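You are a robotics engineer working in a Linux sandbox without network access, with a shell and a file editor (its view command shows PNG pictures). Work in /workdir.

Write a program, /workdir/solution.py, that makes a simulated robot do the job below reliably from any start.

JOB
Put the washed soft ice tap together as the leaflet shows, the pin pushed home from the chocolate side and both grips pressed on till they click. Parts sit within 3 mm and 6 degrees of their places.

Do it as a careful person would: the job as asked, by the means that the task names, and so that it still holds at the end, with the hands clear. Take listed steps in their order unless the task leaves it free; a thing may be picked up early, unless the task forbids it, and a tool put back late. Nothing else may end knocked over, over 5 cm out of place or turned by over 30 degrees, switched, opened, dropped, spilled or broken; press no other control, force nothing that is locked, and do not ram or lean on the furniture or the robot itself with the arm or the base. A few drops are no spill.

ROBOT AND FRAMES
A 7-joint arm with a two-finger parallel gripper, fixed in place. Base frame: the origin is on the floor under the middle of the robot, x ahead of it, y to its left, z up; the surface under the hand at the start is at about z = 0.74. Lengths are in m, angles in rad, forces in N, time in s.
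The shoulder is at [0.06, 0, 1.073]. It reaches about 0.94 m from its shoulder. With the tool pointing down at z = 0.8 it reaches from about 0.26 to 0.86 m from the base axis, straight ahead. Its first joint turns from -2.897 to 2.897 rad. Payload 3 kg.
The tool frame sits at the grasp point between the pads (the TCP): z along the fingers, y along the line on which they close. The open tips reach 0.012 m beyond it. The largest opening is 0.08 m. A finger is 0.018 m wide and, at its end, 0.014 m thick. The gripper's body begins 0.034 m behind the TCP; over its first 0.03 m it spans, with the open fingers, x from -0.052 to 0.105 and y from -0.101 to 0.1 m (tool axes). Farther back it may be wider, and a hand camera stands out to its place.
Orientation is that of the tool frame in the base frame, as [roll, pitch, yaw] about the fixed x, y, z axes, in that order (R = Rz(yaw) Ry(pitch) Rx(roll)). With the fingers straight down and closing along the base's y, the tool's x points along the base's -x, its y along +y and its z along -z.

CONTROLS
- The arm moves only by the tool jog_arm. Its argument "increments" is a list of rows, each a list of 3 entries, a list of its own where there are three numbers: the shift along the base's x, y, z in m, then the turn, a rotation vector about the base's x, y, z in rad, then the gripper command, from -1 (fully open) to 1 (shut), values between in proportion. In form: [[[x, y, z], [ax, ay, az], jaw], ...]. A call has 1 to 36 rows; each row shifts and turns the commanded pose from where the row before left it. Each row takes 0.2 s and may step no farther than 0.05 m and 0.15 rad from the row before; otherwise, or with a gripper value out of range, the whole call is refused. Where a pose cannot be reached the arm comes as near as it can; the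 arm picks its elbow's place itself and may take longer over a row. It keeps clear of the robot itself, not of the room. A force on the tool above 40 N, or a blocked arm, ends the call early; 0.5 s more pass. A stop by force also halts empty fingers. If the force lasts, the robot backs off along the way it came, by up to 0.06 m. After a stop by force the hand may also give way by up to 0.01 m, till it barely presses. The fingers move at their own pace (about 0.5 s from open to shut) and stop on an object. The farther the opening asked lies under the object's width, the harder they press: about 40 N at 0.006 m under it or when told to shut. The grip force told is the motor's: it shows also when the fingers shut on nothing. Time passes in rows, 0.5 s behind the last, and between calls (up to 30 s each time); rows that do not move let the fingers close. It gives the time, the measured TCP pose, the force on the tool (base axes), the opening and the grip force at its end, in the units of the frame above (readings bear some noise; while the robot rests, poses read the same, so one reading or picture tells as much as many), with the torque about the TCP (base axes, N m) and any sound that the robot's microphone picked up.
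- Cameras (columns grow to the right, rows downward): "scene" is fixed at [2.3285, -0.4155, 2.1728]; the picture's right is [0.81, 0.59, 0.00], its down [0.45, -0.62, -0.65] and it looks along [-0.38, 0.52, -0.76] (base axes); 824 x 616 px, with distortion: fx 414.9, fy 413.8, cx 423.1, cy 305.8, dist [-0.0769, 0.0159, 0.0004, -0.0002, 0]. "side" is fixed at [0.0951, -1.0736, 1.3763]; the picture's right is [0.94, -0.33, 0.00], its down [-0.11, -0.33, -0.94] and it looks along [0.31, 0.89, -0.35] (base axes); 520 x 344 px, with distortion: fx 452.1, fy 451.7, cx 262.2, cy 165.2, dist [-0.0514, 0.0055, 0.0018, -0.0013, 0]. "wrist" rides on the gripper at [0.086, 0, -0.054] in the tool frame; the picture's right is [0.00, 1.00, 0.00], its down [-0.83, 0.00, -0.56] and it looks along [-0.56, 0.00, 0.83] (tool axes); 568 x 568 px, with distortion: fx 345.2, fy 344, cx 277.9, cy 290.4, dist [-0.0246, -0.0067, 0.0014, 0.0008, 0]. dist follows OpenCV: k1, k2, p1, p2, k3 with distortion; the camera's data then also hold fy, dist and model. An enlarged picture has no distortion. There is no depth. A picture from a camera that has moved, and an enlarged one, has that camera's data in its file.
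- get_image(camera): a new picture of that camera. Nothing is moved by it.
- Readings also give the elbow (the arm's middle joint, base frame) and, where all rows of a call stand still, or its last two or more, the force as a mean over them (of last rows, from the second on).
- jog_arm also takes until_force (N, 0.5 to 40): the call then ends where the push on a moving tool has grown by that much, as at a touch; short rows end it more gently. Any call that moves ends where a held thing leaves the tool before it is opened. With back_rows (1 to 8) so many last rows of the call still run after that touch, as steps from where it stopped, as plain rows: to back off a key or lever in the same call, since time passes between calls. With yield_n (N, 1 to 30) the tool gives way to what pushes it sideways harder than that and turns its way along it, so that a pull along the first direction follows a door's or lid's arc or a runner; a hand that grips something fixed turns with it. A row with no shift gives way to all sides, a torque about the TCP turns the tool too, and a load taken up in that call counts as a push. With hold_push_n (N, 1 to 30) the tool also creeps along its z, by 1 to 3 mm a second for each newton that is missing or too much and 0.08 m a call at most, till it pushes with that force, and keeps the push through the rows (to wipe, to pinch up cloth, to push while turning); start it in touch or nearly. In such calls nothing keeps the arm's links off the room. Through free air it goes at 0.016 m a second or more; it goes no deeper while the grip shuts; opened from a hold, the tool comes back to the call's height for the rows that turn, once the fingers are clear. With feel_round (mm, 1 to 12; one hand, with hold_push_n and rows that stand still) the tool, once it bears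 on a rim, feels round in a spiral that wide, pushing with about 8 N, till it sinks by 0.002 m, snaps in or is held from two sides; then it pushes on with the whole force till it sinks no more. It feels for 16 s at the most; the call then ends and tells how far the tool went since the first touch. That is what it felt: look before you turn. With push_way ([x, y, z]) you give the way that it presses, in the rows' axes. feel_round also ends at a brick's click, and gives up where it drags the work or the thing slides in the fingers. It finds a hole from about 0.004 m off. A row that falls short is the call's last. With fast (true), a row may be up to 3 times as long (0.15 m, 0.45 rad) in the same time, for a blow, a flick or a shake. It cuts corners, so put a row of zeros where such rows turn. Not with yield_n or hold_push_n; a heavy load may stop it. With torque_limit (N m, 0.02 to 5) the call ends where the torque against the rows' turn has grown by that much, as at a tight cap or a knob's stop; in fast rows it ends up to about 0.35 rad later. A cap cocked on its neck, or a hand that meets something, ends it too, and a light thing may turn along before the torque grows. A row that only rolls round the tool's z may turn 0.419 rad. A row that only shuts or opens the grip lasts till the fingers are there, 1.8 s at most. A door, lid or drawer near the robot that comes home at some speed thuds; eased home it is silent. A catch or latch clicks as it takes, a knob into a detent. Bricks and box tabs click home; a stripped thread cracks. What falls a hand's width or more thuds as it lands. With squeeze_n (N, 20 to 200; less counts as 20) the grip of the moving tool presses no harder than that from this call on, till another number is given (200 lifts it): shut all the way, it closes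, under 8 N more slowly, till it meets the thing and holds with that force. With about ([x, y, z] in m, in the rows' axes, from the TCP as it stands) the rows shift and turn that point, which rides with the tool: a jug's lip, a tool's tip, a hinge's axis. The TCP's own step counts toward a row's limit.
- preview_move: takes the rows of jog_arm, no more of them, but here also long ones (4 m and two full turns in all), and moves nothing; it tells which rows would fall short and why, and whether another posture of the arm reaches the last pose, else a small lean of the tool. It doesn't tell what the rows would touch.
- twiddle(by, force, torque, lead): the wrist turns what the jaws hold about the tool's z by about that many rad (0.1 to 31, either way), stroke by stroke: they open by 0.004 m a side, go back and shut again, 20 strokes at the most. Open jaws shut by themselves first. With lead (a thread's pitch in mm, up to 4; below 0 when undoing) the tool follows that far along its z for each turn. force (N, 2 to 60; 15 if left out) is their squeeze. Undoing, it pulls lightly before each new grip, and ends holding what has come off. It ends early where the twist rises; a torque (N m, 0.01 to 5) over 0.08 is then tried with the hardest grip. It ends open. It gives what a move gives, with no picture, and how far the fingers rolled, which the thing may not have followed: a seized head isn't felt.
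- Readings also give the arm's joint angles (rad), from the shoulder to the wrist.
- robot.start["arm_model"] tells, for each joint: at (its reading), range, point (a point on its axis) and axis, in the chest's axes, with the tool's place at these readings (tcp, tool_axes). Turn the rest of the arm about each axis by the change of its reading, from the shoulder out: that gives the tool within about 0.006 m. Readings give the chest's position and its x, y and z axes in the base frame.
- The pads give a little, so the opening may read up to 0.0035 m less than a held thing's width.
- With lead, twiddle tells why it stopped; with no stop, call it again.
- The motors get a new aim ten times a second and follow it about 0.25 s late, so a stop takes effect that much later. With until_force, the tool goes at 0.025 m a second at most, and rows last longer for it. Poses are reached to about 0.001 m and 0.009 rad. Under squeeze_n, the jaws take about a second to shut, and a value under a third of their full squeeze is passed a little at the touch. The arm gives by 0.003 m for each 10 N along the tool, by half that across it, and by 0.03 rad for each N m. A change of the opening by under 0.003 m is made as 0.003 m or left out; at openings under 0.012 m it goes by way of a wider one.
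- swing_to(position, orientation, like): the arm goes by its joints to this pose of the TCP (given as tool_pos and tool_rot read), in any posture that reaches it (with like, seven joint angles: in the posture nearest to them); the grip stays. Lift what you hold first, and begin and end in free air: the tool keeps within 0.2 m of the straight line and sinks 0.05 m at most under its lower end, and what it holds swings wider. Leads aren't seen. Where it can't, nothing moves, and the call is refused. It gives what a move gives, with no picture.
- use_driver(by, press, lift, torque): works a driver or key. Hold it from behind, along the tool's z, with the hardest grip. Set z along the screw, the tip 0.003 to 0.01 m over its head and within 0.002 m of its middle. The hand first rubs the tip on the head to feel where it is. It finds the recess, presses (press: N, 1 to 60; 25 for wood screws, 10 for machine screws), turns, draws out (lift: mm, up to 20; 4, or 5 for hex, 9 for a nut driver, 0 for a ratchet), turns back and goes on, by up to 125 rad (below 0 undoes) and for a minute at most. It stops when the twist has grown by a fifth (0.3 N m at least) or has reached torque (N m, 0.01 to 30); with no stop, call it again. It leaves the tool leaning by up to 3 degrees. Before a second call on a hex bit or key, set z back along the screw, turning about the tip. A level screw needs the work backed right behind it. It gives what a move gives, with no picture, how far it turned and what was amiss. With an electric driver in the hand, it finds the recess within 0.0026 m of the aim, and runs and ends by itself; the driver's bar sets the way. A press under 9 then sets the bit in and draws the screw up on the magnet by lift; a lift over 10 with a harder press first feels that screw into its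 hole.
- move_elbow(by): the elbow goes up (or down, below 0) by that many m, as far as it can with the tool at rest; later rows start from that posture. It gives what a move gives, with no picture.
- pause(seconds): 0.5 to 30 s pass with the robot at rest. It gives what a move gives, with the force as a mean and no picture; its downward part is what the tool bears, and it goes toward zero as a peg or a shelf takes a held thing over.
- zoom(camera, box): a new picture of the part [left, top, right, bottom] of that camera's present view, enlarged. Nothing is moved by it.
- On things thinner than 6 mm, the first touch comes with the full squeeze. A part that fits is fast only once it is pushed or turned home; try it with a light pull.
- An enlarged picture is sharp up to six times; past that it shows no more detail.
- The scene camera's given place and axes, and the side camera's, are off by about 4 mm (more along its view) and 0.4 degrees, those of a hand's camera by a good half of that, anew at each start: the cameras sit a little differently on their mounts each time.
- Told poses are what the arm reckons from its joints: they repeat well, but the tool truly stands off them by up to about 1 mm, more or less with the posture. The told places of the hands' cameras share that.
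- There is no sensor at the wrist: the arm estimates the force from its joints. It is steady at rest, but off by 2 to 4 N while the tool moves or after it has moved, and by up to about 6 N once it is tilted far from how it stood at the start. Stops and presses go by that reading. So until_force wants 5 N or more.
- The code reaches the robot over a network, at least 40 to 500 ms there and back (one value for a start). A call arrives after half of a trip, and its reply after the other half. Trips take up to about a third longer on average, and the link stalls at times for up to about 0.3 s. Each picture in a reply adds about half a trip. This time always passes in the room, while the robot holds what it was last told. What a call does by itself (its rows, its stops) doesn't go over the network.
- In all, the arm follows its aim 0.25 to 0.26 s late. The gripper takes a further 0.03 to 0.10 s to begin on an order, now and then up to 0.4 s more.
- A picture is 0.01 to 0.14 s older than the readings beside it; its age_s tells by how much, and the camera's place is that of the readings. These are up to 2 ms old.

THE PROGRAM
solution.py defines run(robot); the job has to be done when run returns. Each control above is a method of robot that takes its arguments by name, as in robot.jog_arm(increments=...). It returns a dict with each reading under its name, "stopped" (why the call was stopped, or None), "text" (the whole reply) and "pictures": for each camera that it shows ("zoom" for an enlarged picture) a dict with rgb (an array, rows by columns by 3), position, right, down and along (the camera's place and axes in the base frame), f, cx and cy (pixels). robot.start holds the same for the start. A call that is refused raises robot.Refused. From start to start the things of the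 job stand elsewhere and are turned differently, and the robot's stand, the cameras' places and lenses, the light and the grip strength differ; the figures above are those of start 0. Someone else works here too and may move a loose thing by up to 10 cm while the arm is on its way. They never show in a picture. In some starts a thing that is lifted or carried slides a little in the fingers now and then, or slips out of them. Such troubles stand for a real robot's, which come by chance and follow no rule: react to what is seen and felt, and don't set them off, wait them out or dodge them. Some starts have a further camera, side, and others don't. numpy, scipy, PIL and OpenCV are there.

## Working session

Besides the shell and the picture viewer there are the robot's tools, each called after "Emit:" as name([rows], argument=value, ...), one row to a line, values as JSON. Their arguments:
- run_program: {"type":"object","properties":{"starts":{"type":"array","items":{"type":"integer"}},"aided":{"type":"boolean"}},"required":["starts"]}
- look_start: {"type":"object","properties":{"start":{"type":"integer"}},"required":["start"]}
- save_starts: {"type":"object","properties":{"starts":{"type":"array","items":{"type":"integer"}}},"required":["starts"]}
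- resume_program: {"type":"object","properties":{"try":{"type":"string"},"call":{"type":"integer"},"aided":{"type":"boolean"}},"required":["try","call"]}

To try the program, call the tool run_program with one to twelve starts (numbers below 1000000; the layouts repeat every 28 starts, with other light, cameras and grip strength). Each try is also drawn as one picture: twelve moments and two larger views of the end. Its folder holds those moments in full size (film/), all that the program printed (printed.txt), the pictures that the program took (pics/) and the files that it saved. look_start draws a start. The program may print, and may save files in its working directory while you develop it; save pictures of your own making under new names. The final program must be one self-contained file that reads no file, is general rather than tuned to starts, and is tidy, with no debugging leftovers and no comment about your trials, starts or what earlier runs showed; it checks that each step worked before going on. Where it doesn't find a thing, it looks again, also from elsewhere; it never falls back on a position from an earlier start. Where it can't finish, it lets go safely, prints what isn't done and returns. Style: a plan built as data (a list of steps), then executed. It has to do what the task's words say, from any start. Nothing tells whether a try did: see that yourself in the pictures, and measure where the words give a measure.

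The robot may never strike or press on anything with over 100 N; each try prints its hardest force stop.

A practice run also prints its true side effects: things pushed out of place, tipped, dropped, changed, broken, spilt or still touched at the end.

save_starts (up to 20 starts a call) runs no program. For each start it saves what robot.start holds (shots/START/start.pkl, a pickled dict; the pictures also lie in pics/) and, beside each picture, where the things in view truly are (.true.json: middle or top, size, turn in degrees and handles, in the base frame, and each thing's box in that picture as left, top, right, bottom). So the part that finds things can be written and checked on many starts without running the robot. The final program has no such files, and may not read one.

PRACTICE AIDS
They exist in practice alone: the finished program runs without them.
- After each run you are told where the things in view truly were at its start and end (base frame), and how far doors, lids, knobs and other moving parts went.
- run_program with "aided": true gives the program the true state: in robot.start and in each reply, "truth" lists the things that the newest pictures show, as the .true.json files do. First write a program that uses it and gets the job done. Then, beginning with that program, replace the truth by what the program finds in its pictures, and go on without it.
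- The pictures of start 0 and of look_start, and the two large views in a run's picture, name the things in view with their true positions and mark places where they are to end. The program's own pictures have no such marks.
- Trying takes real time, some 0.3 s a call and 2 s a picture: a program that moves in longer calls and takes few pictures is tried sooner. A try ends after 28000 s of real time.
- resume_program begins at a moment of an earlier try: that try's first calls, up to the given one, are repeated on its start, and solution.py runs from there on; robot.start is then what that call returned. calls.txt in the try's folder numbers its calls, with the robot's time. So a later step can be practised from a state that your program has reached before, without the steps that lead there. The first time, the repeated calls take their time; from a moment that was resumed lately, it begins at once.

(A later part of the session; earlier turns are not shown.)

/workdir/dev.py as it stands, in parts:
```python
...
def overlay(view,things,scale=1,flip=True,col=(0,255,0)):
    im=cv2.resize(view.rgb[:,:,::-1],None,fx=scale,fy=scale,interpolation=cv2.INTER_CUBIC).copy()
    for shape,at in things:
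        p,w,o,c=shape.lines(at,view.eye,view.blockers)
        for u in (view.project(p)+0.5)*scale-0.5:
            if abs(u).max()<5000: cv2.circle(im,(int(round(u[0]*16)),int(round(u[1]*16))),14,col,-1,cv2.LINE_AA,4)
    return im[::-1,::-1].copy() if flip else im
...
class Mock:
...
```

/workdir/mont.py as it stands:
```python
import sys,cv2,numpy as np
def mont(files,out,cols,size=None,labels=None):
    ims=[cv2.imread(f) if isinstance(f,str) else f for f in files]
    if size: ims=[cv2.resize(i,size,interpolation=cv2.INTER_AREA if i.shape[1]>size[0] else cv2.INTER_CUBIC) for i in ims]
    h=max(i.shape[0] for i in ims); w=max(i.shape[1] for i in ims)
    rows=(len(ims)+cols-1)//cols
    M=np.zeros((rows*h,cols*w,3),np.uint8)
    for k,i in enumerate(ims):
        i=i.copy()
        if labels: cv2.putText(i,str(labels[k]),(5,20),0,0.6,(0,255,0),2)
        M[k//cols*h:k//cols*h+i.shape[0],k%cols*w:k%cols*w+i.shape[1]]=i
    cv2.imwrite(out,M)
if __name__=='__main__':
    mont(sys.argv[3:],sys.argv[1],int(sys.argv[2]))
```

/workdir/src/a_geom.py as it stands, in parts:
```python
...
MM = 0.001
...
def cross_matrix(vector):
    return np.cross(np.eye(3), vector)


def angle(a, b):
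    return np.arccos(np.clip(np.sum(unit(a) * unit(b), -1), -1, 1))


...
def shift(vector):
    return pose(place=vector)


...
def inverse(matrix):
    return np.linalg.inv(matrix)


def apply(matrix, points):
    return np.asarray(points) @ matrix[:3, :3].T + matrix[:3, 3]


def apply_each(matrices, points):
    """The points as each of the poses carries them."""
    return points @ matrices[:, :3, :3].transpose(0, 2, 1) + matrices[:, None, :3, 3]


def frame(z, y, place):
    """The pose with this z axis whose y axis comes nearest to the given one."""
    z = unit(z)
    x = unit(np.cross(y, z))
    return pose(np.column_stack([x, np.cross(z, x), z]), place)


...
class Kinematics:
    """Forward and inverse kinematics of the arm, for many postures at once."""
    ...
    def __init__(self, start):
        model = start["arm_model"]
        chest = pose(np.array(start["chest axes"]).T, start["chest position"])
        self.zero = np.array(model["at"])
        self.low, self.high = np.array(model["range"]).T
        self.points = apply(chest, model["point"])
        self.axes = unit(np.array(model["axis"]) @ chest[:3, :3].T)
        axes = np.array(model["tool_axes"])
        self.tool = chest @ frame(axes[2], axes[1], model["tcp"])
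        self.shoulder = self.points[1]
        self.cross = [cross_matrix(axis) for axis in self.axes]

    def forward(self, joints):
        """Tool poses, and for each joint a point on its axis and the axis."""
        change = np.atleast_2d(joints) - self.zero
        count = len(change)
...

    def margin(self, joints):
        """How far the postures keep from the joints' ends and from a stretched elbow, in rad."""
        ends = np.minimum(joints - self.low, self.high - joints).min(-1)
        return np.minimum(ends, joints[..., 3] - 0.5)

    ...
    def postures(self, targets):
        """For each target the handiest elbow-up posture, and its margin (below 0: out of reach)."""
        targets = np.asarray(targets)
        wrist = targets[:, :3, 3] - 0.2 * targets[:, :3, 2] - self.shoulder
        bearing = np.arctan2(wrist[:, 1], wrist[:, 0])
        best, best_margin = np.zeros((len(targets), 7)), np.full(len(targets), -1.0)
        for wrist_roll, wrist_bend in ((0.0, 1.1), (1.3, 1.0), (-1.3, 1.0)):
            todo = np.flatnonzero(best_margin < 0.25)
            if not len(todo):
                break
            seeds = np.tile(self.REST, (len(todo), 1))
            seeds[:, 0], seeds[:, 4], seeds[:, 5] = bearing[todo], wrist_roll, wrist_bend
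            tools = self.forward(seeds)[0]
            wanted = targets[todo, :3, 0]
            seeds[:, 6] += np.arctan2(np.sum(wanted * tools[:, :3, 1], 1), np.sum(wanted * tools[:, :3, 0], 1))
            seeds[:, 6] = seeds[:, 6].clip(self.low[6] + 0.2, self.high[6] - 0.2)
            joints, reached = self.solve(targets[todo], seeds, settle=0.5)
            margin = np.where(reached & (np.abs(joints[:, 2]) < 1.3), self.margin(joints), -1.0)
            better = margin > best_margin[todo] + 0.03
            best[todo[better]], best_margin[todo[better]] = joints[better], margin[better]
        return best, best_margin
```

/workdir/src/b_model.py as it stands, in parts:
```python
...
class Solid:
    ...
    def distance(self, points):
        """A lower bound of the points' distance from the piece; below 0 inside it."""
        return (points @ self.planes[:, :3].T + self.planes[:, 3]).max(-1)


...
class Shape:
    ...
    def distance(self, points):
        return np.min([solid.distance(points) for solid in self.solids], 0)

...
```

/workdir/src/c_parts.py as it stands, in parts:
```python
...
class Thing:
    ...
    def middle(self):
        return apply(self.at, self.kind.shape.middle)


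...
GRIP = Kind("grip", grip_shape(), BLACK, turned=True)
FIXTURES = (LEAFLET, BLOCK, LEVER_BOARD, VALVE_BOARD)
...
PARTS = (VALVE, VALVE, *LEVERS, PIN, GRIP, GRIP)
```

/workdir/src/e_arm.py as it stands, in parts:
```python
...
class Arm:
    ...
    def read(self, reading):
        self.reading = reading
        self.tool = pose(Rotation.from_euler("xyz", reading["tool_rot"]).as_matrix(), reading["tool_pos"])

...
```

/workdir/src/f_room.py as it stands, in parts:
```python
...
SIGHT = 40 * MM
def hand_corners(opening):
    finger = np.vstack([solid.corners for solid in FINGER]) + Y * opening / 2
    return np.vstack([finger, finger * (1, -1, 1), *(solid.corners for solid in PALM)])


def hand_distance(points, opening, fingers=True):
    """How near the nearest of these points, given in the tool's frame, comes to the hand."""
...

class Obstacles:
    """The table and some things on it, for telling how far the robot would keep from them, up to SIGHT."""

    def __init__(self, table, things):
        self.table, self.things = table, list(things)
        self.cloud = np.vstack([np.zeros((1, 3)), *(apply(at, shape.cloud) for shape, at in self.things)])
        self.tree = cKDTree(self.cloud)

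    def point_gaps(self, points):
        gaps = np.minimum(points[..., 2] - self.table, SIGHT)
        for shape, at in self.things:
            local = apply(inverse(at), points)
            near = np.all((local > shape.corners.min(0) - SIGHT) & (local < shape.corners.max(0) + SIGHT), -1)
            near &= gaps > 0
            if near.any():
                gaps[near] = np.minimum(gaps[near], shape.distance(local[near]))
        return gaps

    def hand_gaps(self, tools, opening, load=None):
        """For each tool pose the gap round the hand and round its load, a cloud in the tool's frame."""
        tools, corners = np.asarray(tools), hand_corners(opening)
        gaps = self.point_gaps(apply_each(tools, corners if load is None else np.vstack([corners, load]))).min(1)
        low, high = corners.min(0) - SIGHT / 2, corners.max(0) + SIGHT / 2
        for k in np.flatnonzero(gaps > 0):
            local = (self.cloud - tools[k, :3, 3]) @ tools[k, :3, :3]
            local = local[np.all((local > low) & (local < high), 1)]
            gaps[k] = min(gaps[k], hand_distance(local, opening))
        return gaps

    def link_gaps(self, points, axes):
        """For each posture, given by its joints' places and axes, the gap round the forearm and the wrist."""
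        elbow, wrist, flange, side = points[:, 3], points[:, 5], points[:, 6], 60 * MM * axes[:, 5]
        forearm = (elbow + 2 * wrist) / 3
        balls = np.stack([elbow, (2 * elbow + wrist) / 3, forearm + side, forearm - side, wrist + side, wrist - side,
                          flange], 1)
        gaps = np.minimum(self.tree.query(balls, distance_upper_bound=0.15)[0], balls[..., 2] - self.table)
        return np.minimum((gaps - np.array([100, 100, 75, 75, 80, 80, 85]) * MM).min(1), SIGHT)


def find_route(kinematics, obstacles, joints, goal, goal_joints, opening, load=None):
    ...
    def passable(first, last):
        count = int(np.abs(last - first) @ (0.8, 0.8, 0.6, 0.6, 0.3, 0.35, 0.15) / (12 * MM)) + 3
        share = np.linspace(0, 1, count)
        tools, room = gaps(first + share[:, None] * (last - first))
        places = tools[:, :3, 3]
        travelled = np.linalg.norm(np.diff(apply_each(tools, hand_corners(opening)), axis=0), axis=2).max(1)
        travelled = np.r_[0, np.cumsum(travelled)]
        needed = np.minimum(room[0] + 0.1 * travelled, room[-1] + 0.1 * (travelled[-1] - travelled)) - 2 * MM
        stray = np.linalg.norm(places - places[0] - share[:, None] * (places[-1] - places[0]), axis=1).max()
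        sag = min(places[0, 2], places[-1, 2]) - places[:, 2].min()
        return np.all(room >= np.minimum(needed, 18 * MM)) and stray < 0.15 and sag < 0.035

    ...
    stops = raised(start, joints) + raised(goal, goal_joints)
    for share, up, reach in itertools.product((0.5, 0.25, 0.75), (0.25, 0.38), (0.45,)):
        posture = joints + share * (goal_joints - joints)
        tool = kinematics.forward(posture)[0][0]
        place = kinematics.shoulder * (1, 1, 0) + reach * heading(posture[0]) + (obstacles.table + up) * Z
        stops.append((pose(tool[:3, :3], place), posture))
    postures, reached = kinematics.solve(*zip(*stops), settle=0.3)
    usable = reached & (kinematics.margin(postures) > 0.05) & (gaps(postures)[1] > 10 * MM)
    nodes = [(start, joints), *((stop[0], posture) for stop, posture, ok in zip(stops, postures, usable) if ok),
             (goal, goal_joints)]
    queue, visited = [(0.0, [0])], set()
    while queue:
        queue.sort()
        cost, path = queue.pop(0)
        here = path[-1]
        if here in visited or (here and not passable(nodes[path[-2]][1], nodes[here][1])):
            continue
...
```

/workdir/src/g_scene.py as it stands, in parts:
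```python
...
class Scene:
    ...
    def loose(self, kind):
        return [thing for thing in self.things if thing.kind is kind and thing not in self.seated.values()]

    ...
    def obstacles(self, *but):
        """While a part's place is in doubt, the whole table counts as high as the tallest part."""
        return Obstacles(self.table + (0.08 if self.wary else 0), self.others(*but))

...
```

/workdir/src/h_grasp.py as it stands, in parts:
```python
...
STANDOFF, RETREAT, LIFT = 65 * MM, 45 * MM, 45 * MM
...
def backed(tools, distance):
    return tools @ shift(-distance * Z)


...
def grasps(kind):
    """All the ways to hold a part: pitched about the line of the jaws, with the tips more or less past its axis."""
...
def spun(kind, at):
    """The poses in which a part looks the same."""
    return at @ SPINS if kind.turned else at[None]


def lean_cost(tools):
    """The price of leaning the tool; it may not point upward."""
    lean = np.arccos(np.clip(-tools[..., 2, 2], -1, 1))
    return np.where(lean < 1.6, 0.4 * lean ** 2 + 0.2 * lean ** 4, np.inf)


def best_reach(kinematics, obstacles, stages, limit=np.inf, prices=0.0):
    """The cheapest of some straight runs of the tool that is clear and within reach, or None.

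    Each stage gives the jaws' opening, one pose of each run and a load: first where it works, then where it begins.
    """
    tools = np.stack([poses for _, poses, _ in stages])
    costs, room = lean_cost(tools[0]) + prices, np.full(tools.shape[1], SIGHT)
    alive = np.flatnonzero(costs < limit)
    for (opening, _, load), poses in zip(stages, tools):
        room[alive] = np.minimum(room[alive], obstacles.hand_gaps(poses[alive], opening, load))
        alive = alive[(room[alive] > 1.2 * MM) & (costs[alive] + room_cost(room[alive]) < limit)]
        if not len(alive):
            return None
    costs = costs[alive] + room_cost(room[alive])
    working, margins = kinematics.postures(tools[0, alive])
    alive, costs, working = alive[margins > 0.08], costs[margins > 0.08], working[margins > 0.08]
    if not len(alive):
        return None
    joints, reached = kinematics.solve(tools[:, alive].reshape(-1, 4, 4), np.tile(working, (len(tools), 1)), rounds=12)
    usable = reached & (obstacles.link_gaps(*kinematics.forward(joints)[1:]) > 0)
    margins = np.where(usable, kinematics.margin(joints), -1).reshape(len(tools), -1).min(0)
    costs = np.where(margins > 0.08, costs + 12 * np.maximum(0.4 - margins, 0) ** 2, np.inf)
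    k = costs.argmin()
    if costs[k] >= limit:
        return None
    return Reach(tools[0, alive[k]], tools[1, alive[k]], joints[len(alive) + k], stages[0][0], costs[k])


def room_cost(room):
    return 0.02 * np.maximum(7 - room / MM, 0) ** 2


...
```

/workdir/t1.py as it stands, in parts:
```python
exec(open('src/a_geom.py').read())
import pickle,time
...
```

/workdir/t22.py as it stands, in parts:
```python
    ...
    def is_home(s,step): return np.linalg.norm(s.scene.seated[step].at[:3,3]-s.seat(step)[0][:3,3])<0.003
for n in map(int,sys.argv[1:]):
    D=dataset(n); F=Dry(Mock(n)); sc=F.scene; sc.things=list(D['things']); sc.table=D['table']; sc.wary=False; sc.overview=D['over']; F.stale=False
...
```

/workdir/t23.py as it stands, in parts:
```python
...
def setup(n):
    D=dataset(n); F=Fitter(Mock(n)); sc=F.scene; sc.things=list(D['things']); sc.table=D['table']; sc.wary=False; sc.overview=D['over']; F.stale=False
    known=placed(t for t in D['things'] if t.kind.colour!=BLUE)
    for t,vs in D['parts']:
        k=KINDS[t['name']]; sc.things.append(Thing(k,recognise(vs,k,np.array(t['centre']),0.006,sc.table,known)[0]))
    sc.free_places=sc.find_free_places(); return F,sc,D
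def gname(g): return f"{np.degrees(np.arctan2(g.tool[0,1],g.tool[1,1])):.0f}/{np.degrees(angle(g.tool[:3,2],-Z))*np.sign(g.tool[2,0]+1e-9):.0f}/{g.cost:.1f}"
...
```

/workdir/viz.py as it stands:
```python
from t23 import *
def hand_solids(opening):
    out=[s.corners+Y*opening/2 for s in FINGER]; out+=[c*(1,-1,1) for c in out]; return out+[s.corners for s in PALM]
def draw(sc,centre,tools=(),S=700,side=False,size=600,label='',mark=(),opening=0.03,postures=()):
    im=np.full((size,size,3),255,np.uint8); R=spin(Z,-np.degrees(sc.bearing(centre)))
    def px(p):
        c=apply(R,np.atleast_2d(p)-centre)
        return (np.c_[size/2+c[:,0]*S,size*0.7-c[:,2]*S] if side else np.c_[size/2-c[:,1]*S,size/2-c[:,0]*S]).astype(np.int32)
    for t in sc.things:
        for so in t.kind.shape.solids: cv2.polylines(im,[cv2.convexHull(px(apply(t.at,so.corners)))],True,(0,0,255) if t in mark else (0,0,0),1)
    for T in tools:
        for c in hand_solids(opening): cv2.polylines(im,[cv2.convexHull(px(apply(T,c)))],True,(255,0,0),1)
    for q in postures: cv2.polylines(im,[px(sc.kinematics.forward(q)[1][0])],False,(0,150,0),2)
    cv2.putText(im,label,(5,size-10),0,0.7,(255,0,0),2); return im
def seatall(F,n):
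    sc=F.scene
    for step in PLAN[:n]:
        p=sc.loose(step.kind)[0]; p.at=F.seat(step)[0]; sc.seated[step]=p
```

```bash
cd /workdir && python3 - <<'E'
p='src/a_geom.py'; s=open(p).read()
s=s.replace('''    def margin(self, joints):''','''    def within_reach(self, tools):
        """Whether the stretched arm is long enough for these tool poses."""
        way = self.shoulder - apply_each(tools, self.flange[None])[:, 0]
        along = np.sum(way * tools[:, :3, 2], 1)
        return np.hypot(along, np.sqrt(np.sum(way * way, 1) - along ** 2) - self.wrist_offset) < self.length

    def margin(self, joints):''')
s=s.replace('''        self.cross = [cross_matrix(axis) for axis in self.axes]
''','''        self.cross = [cross_matrix(axis) for axis in self.axes]
        wrist = apply(inverse(self.tool), self.points[5])
        self.flange, self.wrist_offset = wrist * Z, np.linalg.norm(wrist[:2])
        self.length = np.linalg.norm(self.points[[1, 5]] - self.points[3], axis=1).sum()
''')
s=s.replace('''        for wrist_roll, wrist_bend in ((0.0, 1.1), (1.3, 1.0), (-1.3, 1.0)):
            todo = np.flatnonzero(best_margin < 0.25)''','''        for wrist_roll, wrist_bend in ((0.0, 1.1), (1.3, 1.0), (-1.3, 1.0)):
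            todo = np.flatnonzero((best_margin < 0.25) & self.within_reach(targets))''')
open(p,'w').write(s)
p='src/b_model.py'; s=open(p).read()
s=s.replace("return (points @ self.planes[:, :3].T + self.planes[:, 3]).max(-1)","return (self.planes[:, :3] @ points.T + self.planes[:, 3:]).max(0)")
open(p,'w').write(s)
p='src/f_room.py'; s=open(p).read()
old=s[s.index("    def point_gaps"):s.index("    def link_gaps")]
new='''    def point_gaps(self, points):
        gaps = np.minimum(points[:, 2] - self.table, SIGHT)
        for shape, at in self.things:
            local = at[:3, :3].T @ (points - at[:3, 3]).T
            near = in_box(local, shape.corners, SIGHT) & (gaps > 0)
            if near.any():
                gaps[near] = np.minimum(gaps[near], shape.distance(local[:, near].T))
        return gaps

    def hand_gaps(self, tools, opening, load=None):
        """For each tool pose the gap round the hand and round its load, a cloud in the tool's frame."""
        corners = hand_corners(opening)
        points = apply_each(tools, corners if load is None else np.vstack([corners, load]))
        gaps = self.point_gaps(points.reshape(-1, 3)).reshape(len(tools), -1).min(1)
        cloud = self.cloud.T[:, in_box(self.cloud.T, points.reshape(-1, 3), SIGHT)]
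        for k in np.flatnonzero(gaps > 0):
            local = tools[k, :3, :3].T @ (cloud - tools[k, :3, 3:])
            gaps[k] = min(gaps[k], hand_distance(local[:, in_box(local, corners, SIGHT / 2)].T, opening))
        return gaps

'''
s=s.replace(old,new)
s=s.replace('''class Obstacles:''','''def in_box(columns, corners, border):
    """Which points, given as columns, lie in the box round the corners or so near to it."""
    return np.all((columns > corners.min(0)[:, None] - border) & (columns < corners.max(0)[:, None] + border), 0)


class Obstacles:''')
open(p,'w').write(s)
p='src/h_grasp.py'; s=open(p).read()
s=s.replace('''    alive = np.flatnonzero(costs < limit)
    for (opening, _, load), poses in zip(stages, tools):
        room[alive] = np.minimum(room[alive], obstacles.hand_gaps(poses[alive], opening, load))
        alive = alive[(room[alive] > 1.2 * MM) & (costs[alive] + room_cost(room[alive]) < limit)]
        if not len(alive):
            return None
    costs''','''    alive = np.flatnonzero((costs < limit) & np.all([kinematics.within_reach(poses) for poses in tools], 0))
    for (opening, _, load), poses in zip(stages, tools):
        if len(alive):
            room[alive] = np.minimum(room[alive], obstacles.hand_gaps(poses[alive], opening, load))
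            alive = alive[(room[alive] > 1.2 * MM) & (costs[alive] + room_cost(room[alive]) < limit)]
    if not len(alive):
        return None
    costs''')
open(p,'w').write(s)
E
python3 - <<'E'
exec(open('/workdir/dev.py').read())
K=Kinematics(pickle.load(open('/workdir/shots/0/start.pkl','rb'))); print(K.flange,K.wrist_offset,K.length, K.points.round(3))
E
time python3 -m cProfile -o /tmp/p.out t22.py 7 | cut -c1-400; python3 -c "
import pstats; pstats.Stats('/tmp/p.out').sort_stats('cumtime').print_stats(16)" | cut -c1-150 | tail -18
```

```text
[ 0.   -0.   -0.21] 0.08806024017545253 0.7194317330149288 [[ 0.06  0.    1.07]
 [ 0.06  0.    1.07]
 [-0.05 -0.    1.37]
 [ 0.03  0.    1.4 ]
 [ 0.41  0.    1.29]
 [ 0.41  0.    1.29]
 [ 0.49  0.    1.18]]
7: | valve [0.0+0.0 l0 seat l0] 1s | valve [0.3+0.5 l30 seat l60] 1s | vanil [0.0+0.0 l15 seat l15] 1s | choco [0.0+0.0 l0 seat l0] 1s | pin [0.8+0.2 l16 seat l33] 2s | grip [0.0+0.0 l0 seat l0] 3s | grip [1.9+0.2 l33 askew table l32 t88] [0.3+0.3 l27 seat l60] 10s
    416/1    0.005    0.000   23.629   23.629 {built-in method builtins.exec}
        1    0.001    0.001   23.629   23.629 t22.py:1(<module>)
       23    0.000    0.000   19.849    0.863 /workdir/src/j_work.py:52(advance)
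        8    0.005    0.001   15.820    1.978 /workdir/src/j_work.py:113(pick)
       91    0.178    0.002   13.045    0.143 /workdir/src/h_grasp.py:140(plan_move)
     2645    0.158    0.000   11.014    0.004 /workdir/src/h_grasp.py:106(reach_to_take)
     4697    0.120    0.000    9.901    0.002 /workdir/src/h_grasp.py:73(best_reach)
     3524    1.004    0.000    7.304    0.002 /workdir/src/f_room.py:50(hand_gaps)
      653    0.706    0.001    5.666    0.009 /workdir/src/a_geom.py:140(solve)
       16    0.001    0.000    4.848    0.303 /workdir/src/g_scene.py:91(travel)
       16    0.011    0.001    4.797    0.300 /workdir/src/f_room.py:71(find_route)
      207    0.031    0.000    4.585    0.022 /workdir/src/a_geom.py:160(postures)
      341    0.023    0.000    4.546    0.013 /workdir/src/f_room.py:77(passable)
      355    0.003    0.000    4.375    0.012 /workdir/src/f_room.py:73(gaps)
        8    0.000    0.000    4.028    0.503 /workdir/src/j_work.py:182(put)
  1177383    3.886    0.000    3.886    0.000 {method 'reduce' of 'numpy.ufunc' objects}


real	0m23.801s
user	0m26.565s
sys	0m0.335s
```

```bash
cd /workdir && python3 - <<'E'
s=open('t22.py').read()
s=s.replace("for n in map(int,sys.argv[1:]):","""_fr=find_route
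def find_route(K,ob,j,goal,gj,op,load=None):
    r=_fr(K,ob,j,goal,gj,op,load)
    if r is None and os.environ.get('V'):
        T,P,A=K.forward(np.array([j,gj])); print('NO ROUTE',j.round(2),gj.round(2),'hand',ob.hand_gaps(T,op,load)*1000,'noload',ob.hand_gaps(T,op)*1000,'link',ob.link_gaps(P,A)*1000,T[:,:3,3].round(3),T[:,:3,2].round(2))
        pickle.dump((ob.table,[([k.name for k in (*FIXTURES,*PARTS) if k.shape is sh][0],at) for sh,at in ob.things],j,goal,gj,op,load),open(f'/tmp/route{n}.pkl','wb'))
    return r
for n in map(int,sys.argv[1:]):""")
open('t22.py','w').write(s)
E
(V=1 python3 t22.py 0 > /tmp/a.txt 2>&1 & V=1 python3 t22.py 8 > /tmp/b.txt 2>&1; wait); cat /tmp/a.txt /tmp/b.txt
```

```text
0: | valve [0.0+0.0 l0 seat l0] 1s | valve [0.0+0.0 l0 seat l0] 0s | vanil [0.0+0.0 l0 seat l0] 1s | choco [0.0+0.0 l0 seat l0] 1s | pin [0.8+0.1 l15 seat l33] 2s | grip [0.3+0.1 l3 table l2 t88] [0.3+0.5 l27 seat l60] 12s | grip [0.6+0.1 l29 table l47 t103] TROUBLE no clear way for the arm FAILED 7s
8: | valve [0.0+0.0 l0 seat l0] 1s | valve [0.3+0.8 l45 seat l45] 1s | vanil [1.1+0.3 l28 table l28 t92] [0.6+0.4 l17 table l75 t0] [0.0+0.1 l0 seat l0] 8s | choco [0.0+0.0 l0 seat l0] 2s | pin [0.8+0.2 l16 TROUBLE no clear way for the arm FAILED 3s | grip [0.0+0.0 l0 seat l0] 2s | grip [0.0+0.0 l0 seat l0] 1s
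```

```bash
cd /workdir && sed -i 's/^for n in map(int,sys.argv\[1:\]):/import dev; dev.find_route=find_route\nfor n in map(int,sys.argv[1:]):/' t22.py && (V=1 python3 t22.py 0 > /tmp/a.txt 2>&1 & V=1 python3 t22.py 8 > /tmp/b.txt 2>&1; wait); grep -A2 "NO ROUTE" /tmp/a.txt /tmp/b.txt | cut -c1-330
```

```text
/tmp/a.txt:NO ROUTE [ 0.56  0.61 -0.    2.01  0.    1.34 -0.  ] [-1.34  1.05  1.27  2.9  -2.28  0.79  1.31] hand [23.97 40.  ] noload [23.97 40.  ] link [32.29 40.  ] [[0.41 0.22 0.79]
/tmp/a.txt- [0.35 0.18 0.82]] [[-0.62 -0.39 -0.68]
/tmp/a.txt- [ 0.39  0.24 -0.89]]
--
/tmp/b.txt:NO ROUTE [-0.25  0.39 -0.08  2.29  0.53  0.6   0.86] [ 0.61  0.79  0.06  1.42 -0.22  1.5  -1.39] hand [33.9  14.52] noload [35.89 40.  ] link [40. 40.] [[ 0.54 -0.15  0.81]
/tmp/b.txt- [ 0.56  0.34  0.86]] [[ 0.02  0.27 -0.96]
/tmp/b.txt- [-0.3  -0.46 -0.84]]
```

```bash
cd /workdir && cat > t28.py <<'E'
from dev import *
import dev,inspect
n=int(sys.argv[1])
table,things,j,goal,gj,op,load=pickle.load(open(f'/tmp/route{n}.pkl','rb')); KK={k.name:k for k in (*FIXTURES,*PARTS)}
ob=Obstacles(table,[(KK[a].shape,at) for a,at in things]); K=Kinematics(Mock(n).start)
src=open('src/f_room.py').read(); src=src[src.index('def find_route'):]
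src=src.replace("        return np.all(room >=","        print(places[0],places[-1],'short',((np.minimum(needed,18*MM)-room).max()*1000).round(1),'at',(np.minimum(needed,18*MM)-room).argmax(),count,'stray',stray.round(2),'sag',sag.round(3))\n        return np.all(room >=").replace("    nodes = [","    print(usable,reached)\n    nodes = [")
exec(src); print(find_route(K,ob,j,goal,gj,op,load))
E
python3 t28.py 8 | cut -c1-200 | head -50
```

```text
[ 0.54 -0.15  0.81] [0.56 0.34 0.86] short 92.1 at 118 211 stray 0.07 sag 0.0
[ True  True  True  True  True  True  True  True  True  True  True  True  True  True  True  True  True  True] [ True  True  True  True  True  True  True  True  True  True  True  True  True  True  True
[ 0.54 -0.15  0.81] [ 0.54 -0.15  0.85] short -15.9 at 0 18 stray 0.0 sag 0.0
[ 0.54 -0.15  0.81] [ 0.54 -0.15  0.9 ] short -15.9 at 0 32 stray 0.0 sag 0.0
[ 0.54 -0.15  0.81] [ 0.49 -0.13  0.89] short -15.9 at 0 50 stray 0.0 sag 0.0
[ 0.54 -0.15  0.81] [ 0.51 -0.13  0.97] short -15.9 at 0 64 stray 0.01 sag 0.0
[ 0.54 -0.15  0.81] [ 0.51 -0.01  0.99] short -15.9 at 0 76 stray 0.02 sag 0.0
[ 0.54 -0.15  0.81] [ 0.39 -0.1   0.97] short -15.9 at 0 117 stray 0.03 sag 0.0
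[ 0.54 -0.15  0.81] [0.5  0.08 0.99] short -15.9 at 0 103 stray 0.03 sag 0.0
[ 0.54 -0.15  0.81] [ 0.35 -0.09  1.07] short -15.9 at 0 155 stray 0.05 sag 0.0
[ 0.54 -0.15  0.81] [ 0.51 -0.01  1.12] short -15.9 at 0 99 stray 0.04 sag 0.0
[ 0.54 -0.15  0.81] [0.47 0.17 0.99] short -15.9 at 0 136 stray 0.05 sag 0.0
[ 0.54 -0.15  0.81] [0.5  0.08 1.12] short -15.9 at 0 131 stray 0.05 sag 0.0
[ 0.54 -0.15  0.81] [0.47 0.17 1.12] short -15.9 at 0 163 stray 0.07 sag 0.0
[ 0.54 -0.15  0.81] [0.43 0.25 1.02] short -15.9 at 0 172 stray 0.07 sag 0.0
[ 0.54 -0.15  0.81] [0.51 0.31 0.94] short 40.2 at 112 176 stray 0.06 sag 0.0
[ 0.54 -0.15  0.81] [0.56 0.34 0.86] short 92.1 at 118 211 stray 0.07 sag 0.0
[ 0.54 -0.15  0.81] [0.56 0.34 0.9 ] short 77.1 at 116 208 stray 0.07 sag 0.0
[ 0.54 -0.15  0.81] [0.4  0.23 1.12] short -15.9 at 0 194 stray 0.09 sag 0.0
[ 0.54 -0.15  0.81] [0.56 0.34 0.95] short 54.3 at 114 209 stray 0.07 sag 0.0
[ 0.54 -0.15  0.81] [0.53 0.32 1.02] short 17.5 at 98 190 stray 0.08 sag 0.0
[ 0.54 -0.15  0.85] [0.51 0.31 0.94] short 24.2 at 132 181 stray 0.06 sag 0.0
[0.47 0.17 0.99] [0.51 0.31 0.94] short -22.0 at 0 83 stray 0.01 sag 0.0
[ 0.54 -0.15  0.85] [0.56 0.34 0.86] short 76.1 at 142 216 stray 0.06 sag 0.004
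[0.47 0.17 0.99] [0.53 0.32 1.02] short -22.0 at 0 98 stray 0.01 sag 0.0
[ 0.54 -0.15  0.85] [0.56 0.34 0.9 ] short 55.4 at 122 214 stray 0.07 sag 0.0
[ 0.54 -0.15  0.85] [0.56 0.34 0.95] short 31.0 at 118 214 stray 0.07 sag 0.0
[0.5  0.08 0.99] [0.56 0.34 0.95] short -19.3 at 149 158 stray 0.03 sag 0.0
[0.5  0.08 0.99] [0.56 0.34 0.9 ] short -1.9 at 148 158 stray 0.03 sag 0.0
[ 0.49 -0.13  0.89] [0.56 0.34 0.86] short 56.4 at 164 242 stray 0.07 sag 0.0
[ 0.54 -0.15  0.9 ] [0.56 0.34 0.86] short 55.4 at 149 221 stray 0.06 sag 0.0
[0.5  0.08 0.99] [0.56 0.34 0.86] short 10.9 at 141 160 stray 0.03 sag 0.0
[0.47 0.17 0.99] [0.56 0.34 0.86] short 7.7 at 110 118 stray 0.02 sag 0.0
[ 0.51 -0.01  0.99] [0.56 0.34 0.86] short 15.3 at 184 202 stray 0.05 sag 0.0
[ 0.51 -0.13  0.97] [0.56 0.34 0.86] short 26.7 at 170 238 stray 0.07 sag 0.0
[0.56 0.34 0.9 ] [0.56 0.34 0.86] short 0.4 at 6 15 stray 0.0 sag 0.0
[0.51 0.31 0.94] [0.56 0.34 0.86] short 1.2 at 33 44 stray 0.0 sag 0.0
[0.43 0.25 1.02] [0.56 0.34 0.86] short 0.6 at 79 88 stray 0.02 sag 0.0
[0.56 0.34 0.95] [0.56 0.34 0.86] short 0.6 at 17 24 stray 0.0 sag 0.0
[ 0.39 -0.1   0.97] [0.56 0.34 0.86] short 15.9 at 266 284 stray 0.1 sag 0.0
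[0.53 0.32 1.02] [0.56 0.34 0.86] short 0.4 at 37 43 stray 0.01 sag 0.0
[0.5  0.08 1.12] [0.56 0.34 0.86] short 8.9 at 147 153 stray 0.04 sag 0.0
[0.47 0.17 1.12] [0.56 0.34 0.86] short 5.7 at 112 118 stray 0.03 sag 0.0
[ 0.51 -0.01  1.12] [0.56 0.34 0.86] short 10.5 at 186 192 stray 0.06 sag 0.0
[0.4  0.23 1.12] [0.56 0.34 0.86] short 0.6 at 99 107 stray 0.03 sag 0.0
[ 0.35 -0.09  1.07] [0.56 0.34 0.86] short 10.5 at 290 298 stray 0.13 sag 0.0
None
```

```bash
cd /workdir && python3 - <<'E'
p='src/f_room.py'; s=open(p).read()
s=s.replace("needed = np.minimum(room[0] + 0.1 * travelled, room[-1] + 0.1 * (travelled[-1] - travelled)) - 2 * MM",
"needed = np.minimum(0.7 * room[0] + 0.07 * travelled, 0.7 * room[-1] + 0.07 * (travelled[-1] - travelled)) - MM")
open(p,'w').write(s)
E
cat > t29.py <<'E'
from viz import *
F,sc,D=setup(11); seatall(F,5)
for p in sc.loose(GRIP):
    print(p.middle, np.degrees(angle(p.at[:3,2],Z)), apply(p.at,GRIP.shape.corners)[:,2].min()-sc.table)
p=max(sc.loose(GRIP),key=lambda p:np.linalg.norm(p.middle[:2])); ob=sc.obstacles(p); K=sc.kinematics
R=[]
for g in grasps(GRIP):
    T=spun(GRIP,p.at)@g.tool; T=T[np.isfinite(lean_cost(T))&K.within_reach(T)]
    if not len(T): continue
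    a=ob.hand_gaps(T,g.width+8*MM); b=ob.hand_gaps(T,g.width); c=ob.hand_gaps(backed(T,STANDOFF),g.width+8*MM); cl=apply(inverse(g.tool),GRIP.shape.cloud[::4]); d=ob.hand_gaps(shift(.6*LIFT*Z)@T,g.width,cl)
    for k in range(len(T)): R.append((min(a[k],b[k],c[k],d[k]),a[k],b[k],c[k],d[k],T[k],g))
R.sort(key=lambda r:-r[0])
for r in R[:8]: print(np.array(r[1:5])*1000,r[5][:3,2],gname(r[6]),K.postures([r[5]])[1])
v=[vs for t,vs in D['parts'] if np.linalg.norm(p.middle-t['centre'])<0.012][0]
mont([draw(sc,p.middle,[R[0][5]],S=2000,mark=[p],opening=0.0325),draw(sc,p.middle,[R[0][5]],S=2000,side=True,mark=[p],opening=0.0325)]+[overlay(w,[(GRIP.shape,p.at)]) for w in v],'v/b.png',2,size=(500,500))
E
python3 t29.py
```

```text
[0.31 0.73 0.75] 87.31759427806402 0.0003547393496129425
[0.12 0.74 0.76] 0.20261512826377598 0.009724947591009392
[-1.32 -1.32 18.34 -1.31] [ 0.18 -0.07 -0.98] 0/90/1.9 [0.44]
[-1.32 -1.32 18.34 -1.31] [ 0.18 -0.07 -0.98] 0/-90/1.9 [0.44]
[-1.73 -1.73 15.84 -0.11] [ 0.18 -0.07 -0.98] 0/-90/0.9 [0.44]
[-1.73 -1.73 15.84 -0.11] [ 0.18 -0.07 -0.98] 0/90/0.9 [0.44]
[-2.14 -2.14 13.34 -2.13] [ 0.18 -0.07 -0.98] 0/-90/0.3 [0.44]
[-2.14 -2.14 13.34 -2.13] [ 0.18 -0.07 -0.98] 0/90/0.3 [0.43]
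[-2.6  -2.6  18.62  0.27] [ 0.56  0.26 -0.79] 0/120/2.2 [0.72]
[-2.79 -1.37 30.21 -1.72] [ 0.32 -0.17 -0.93] 0/-90/0.9 [0.23]
```

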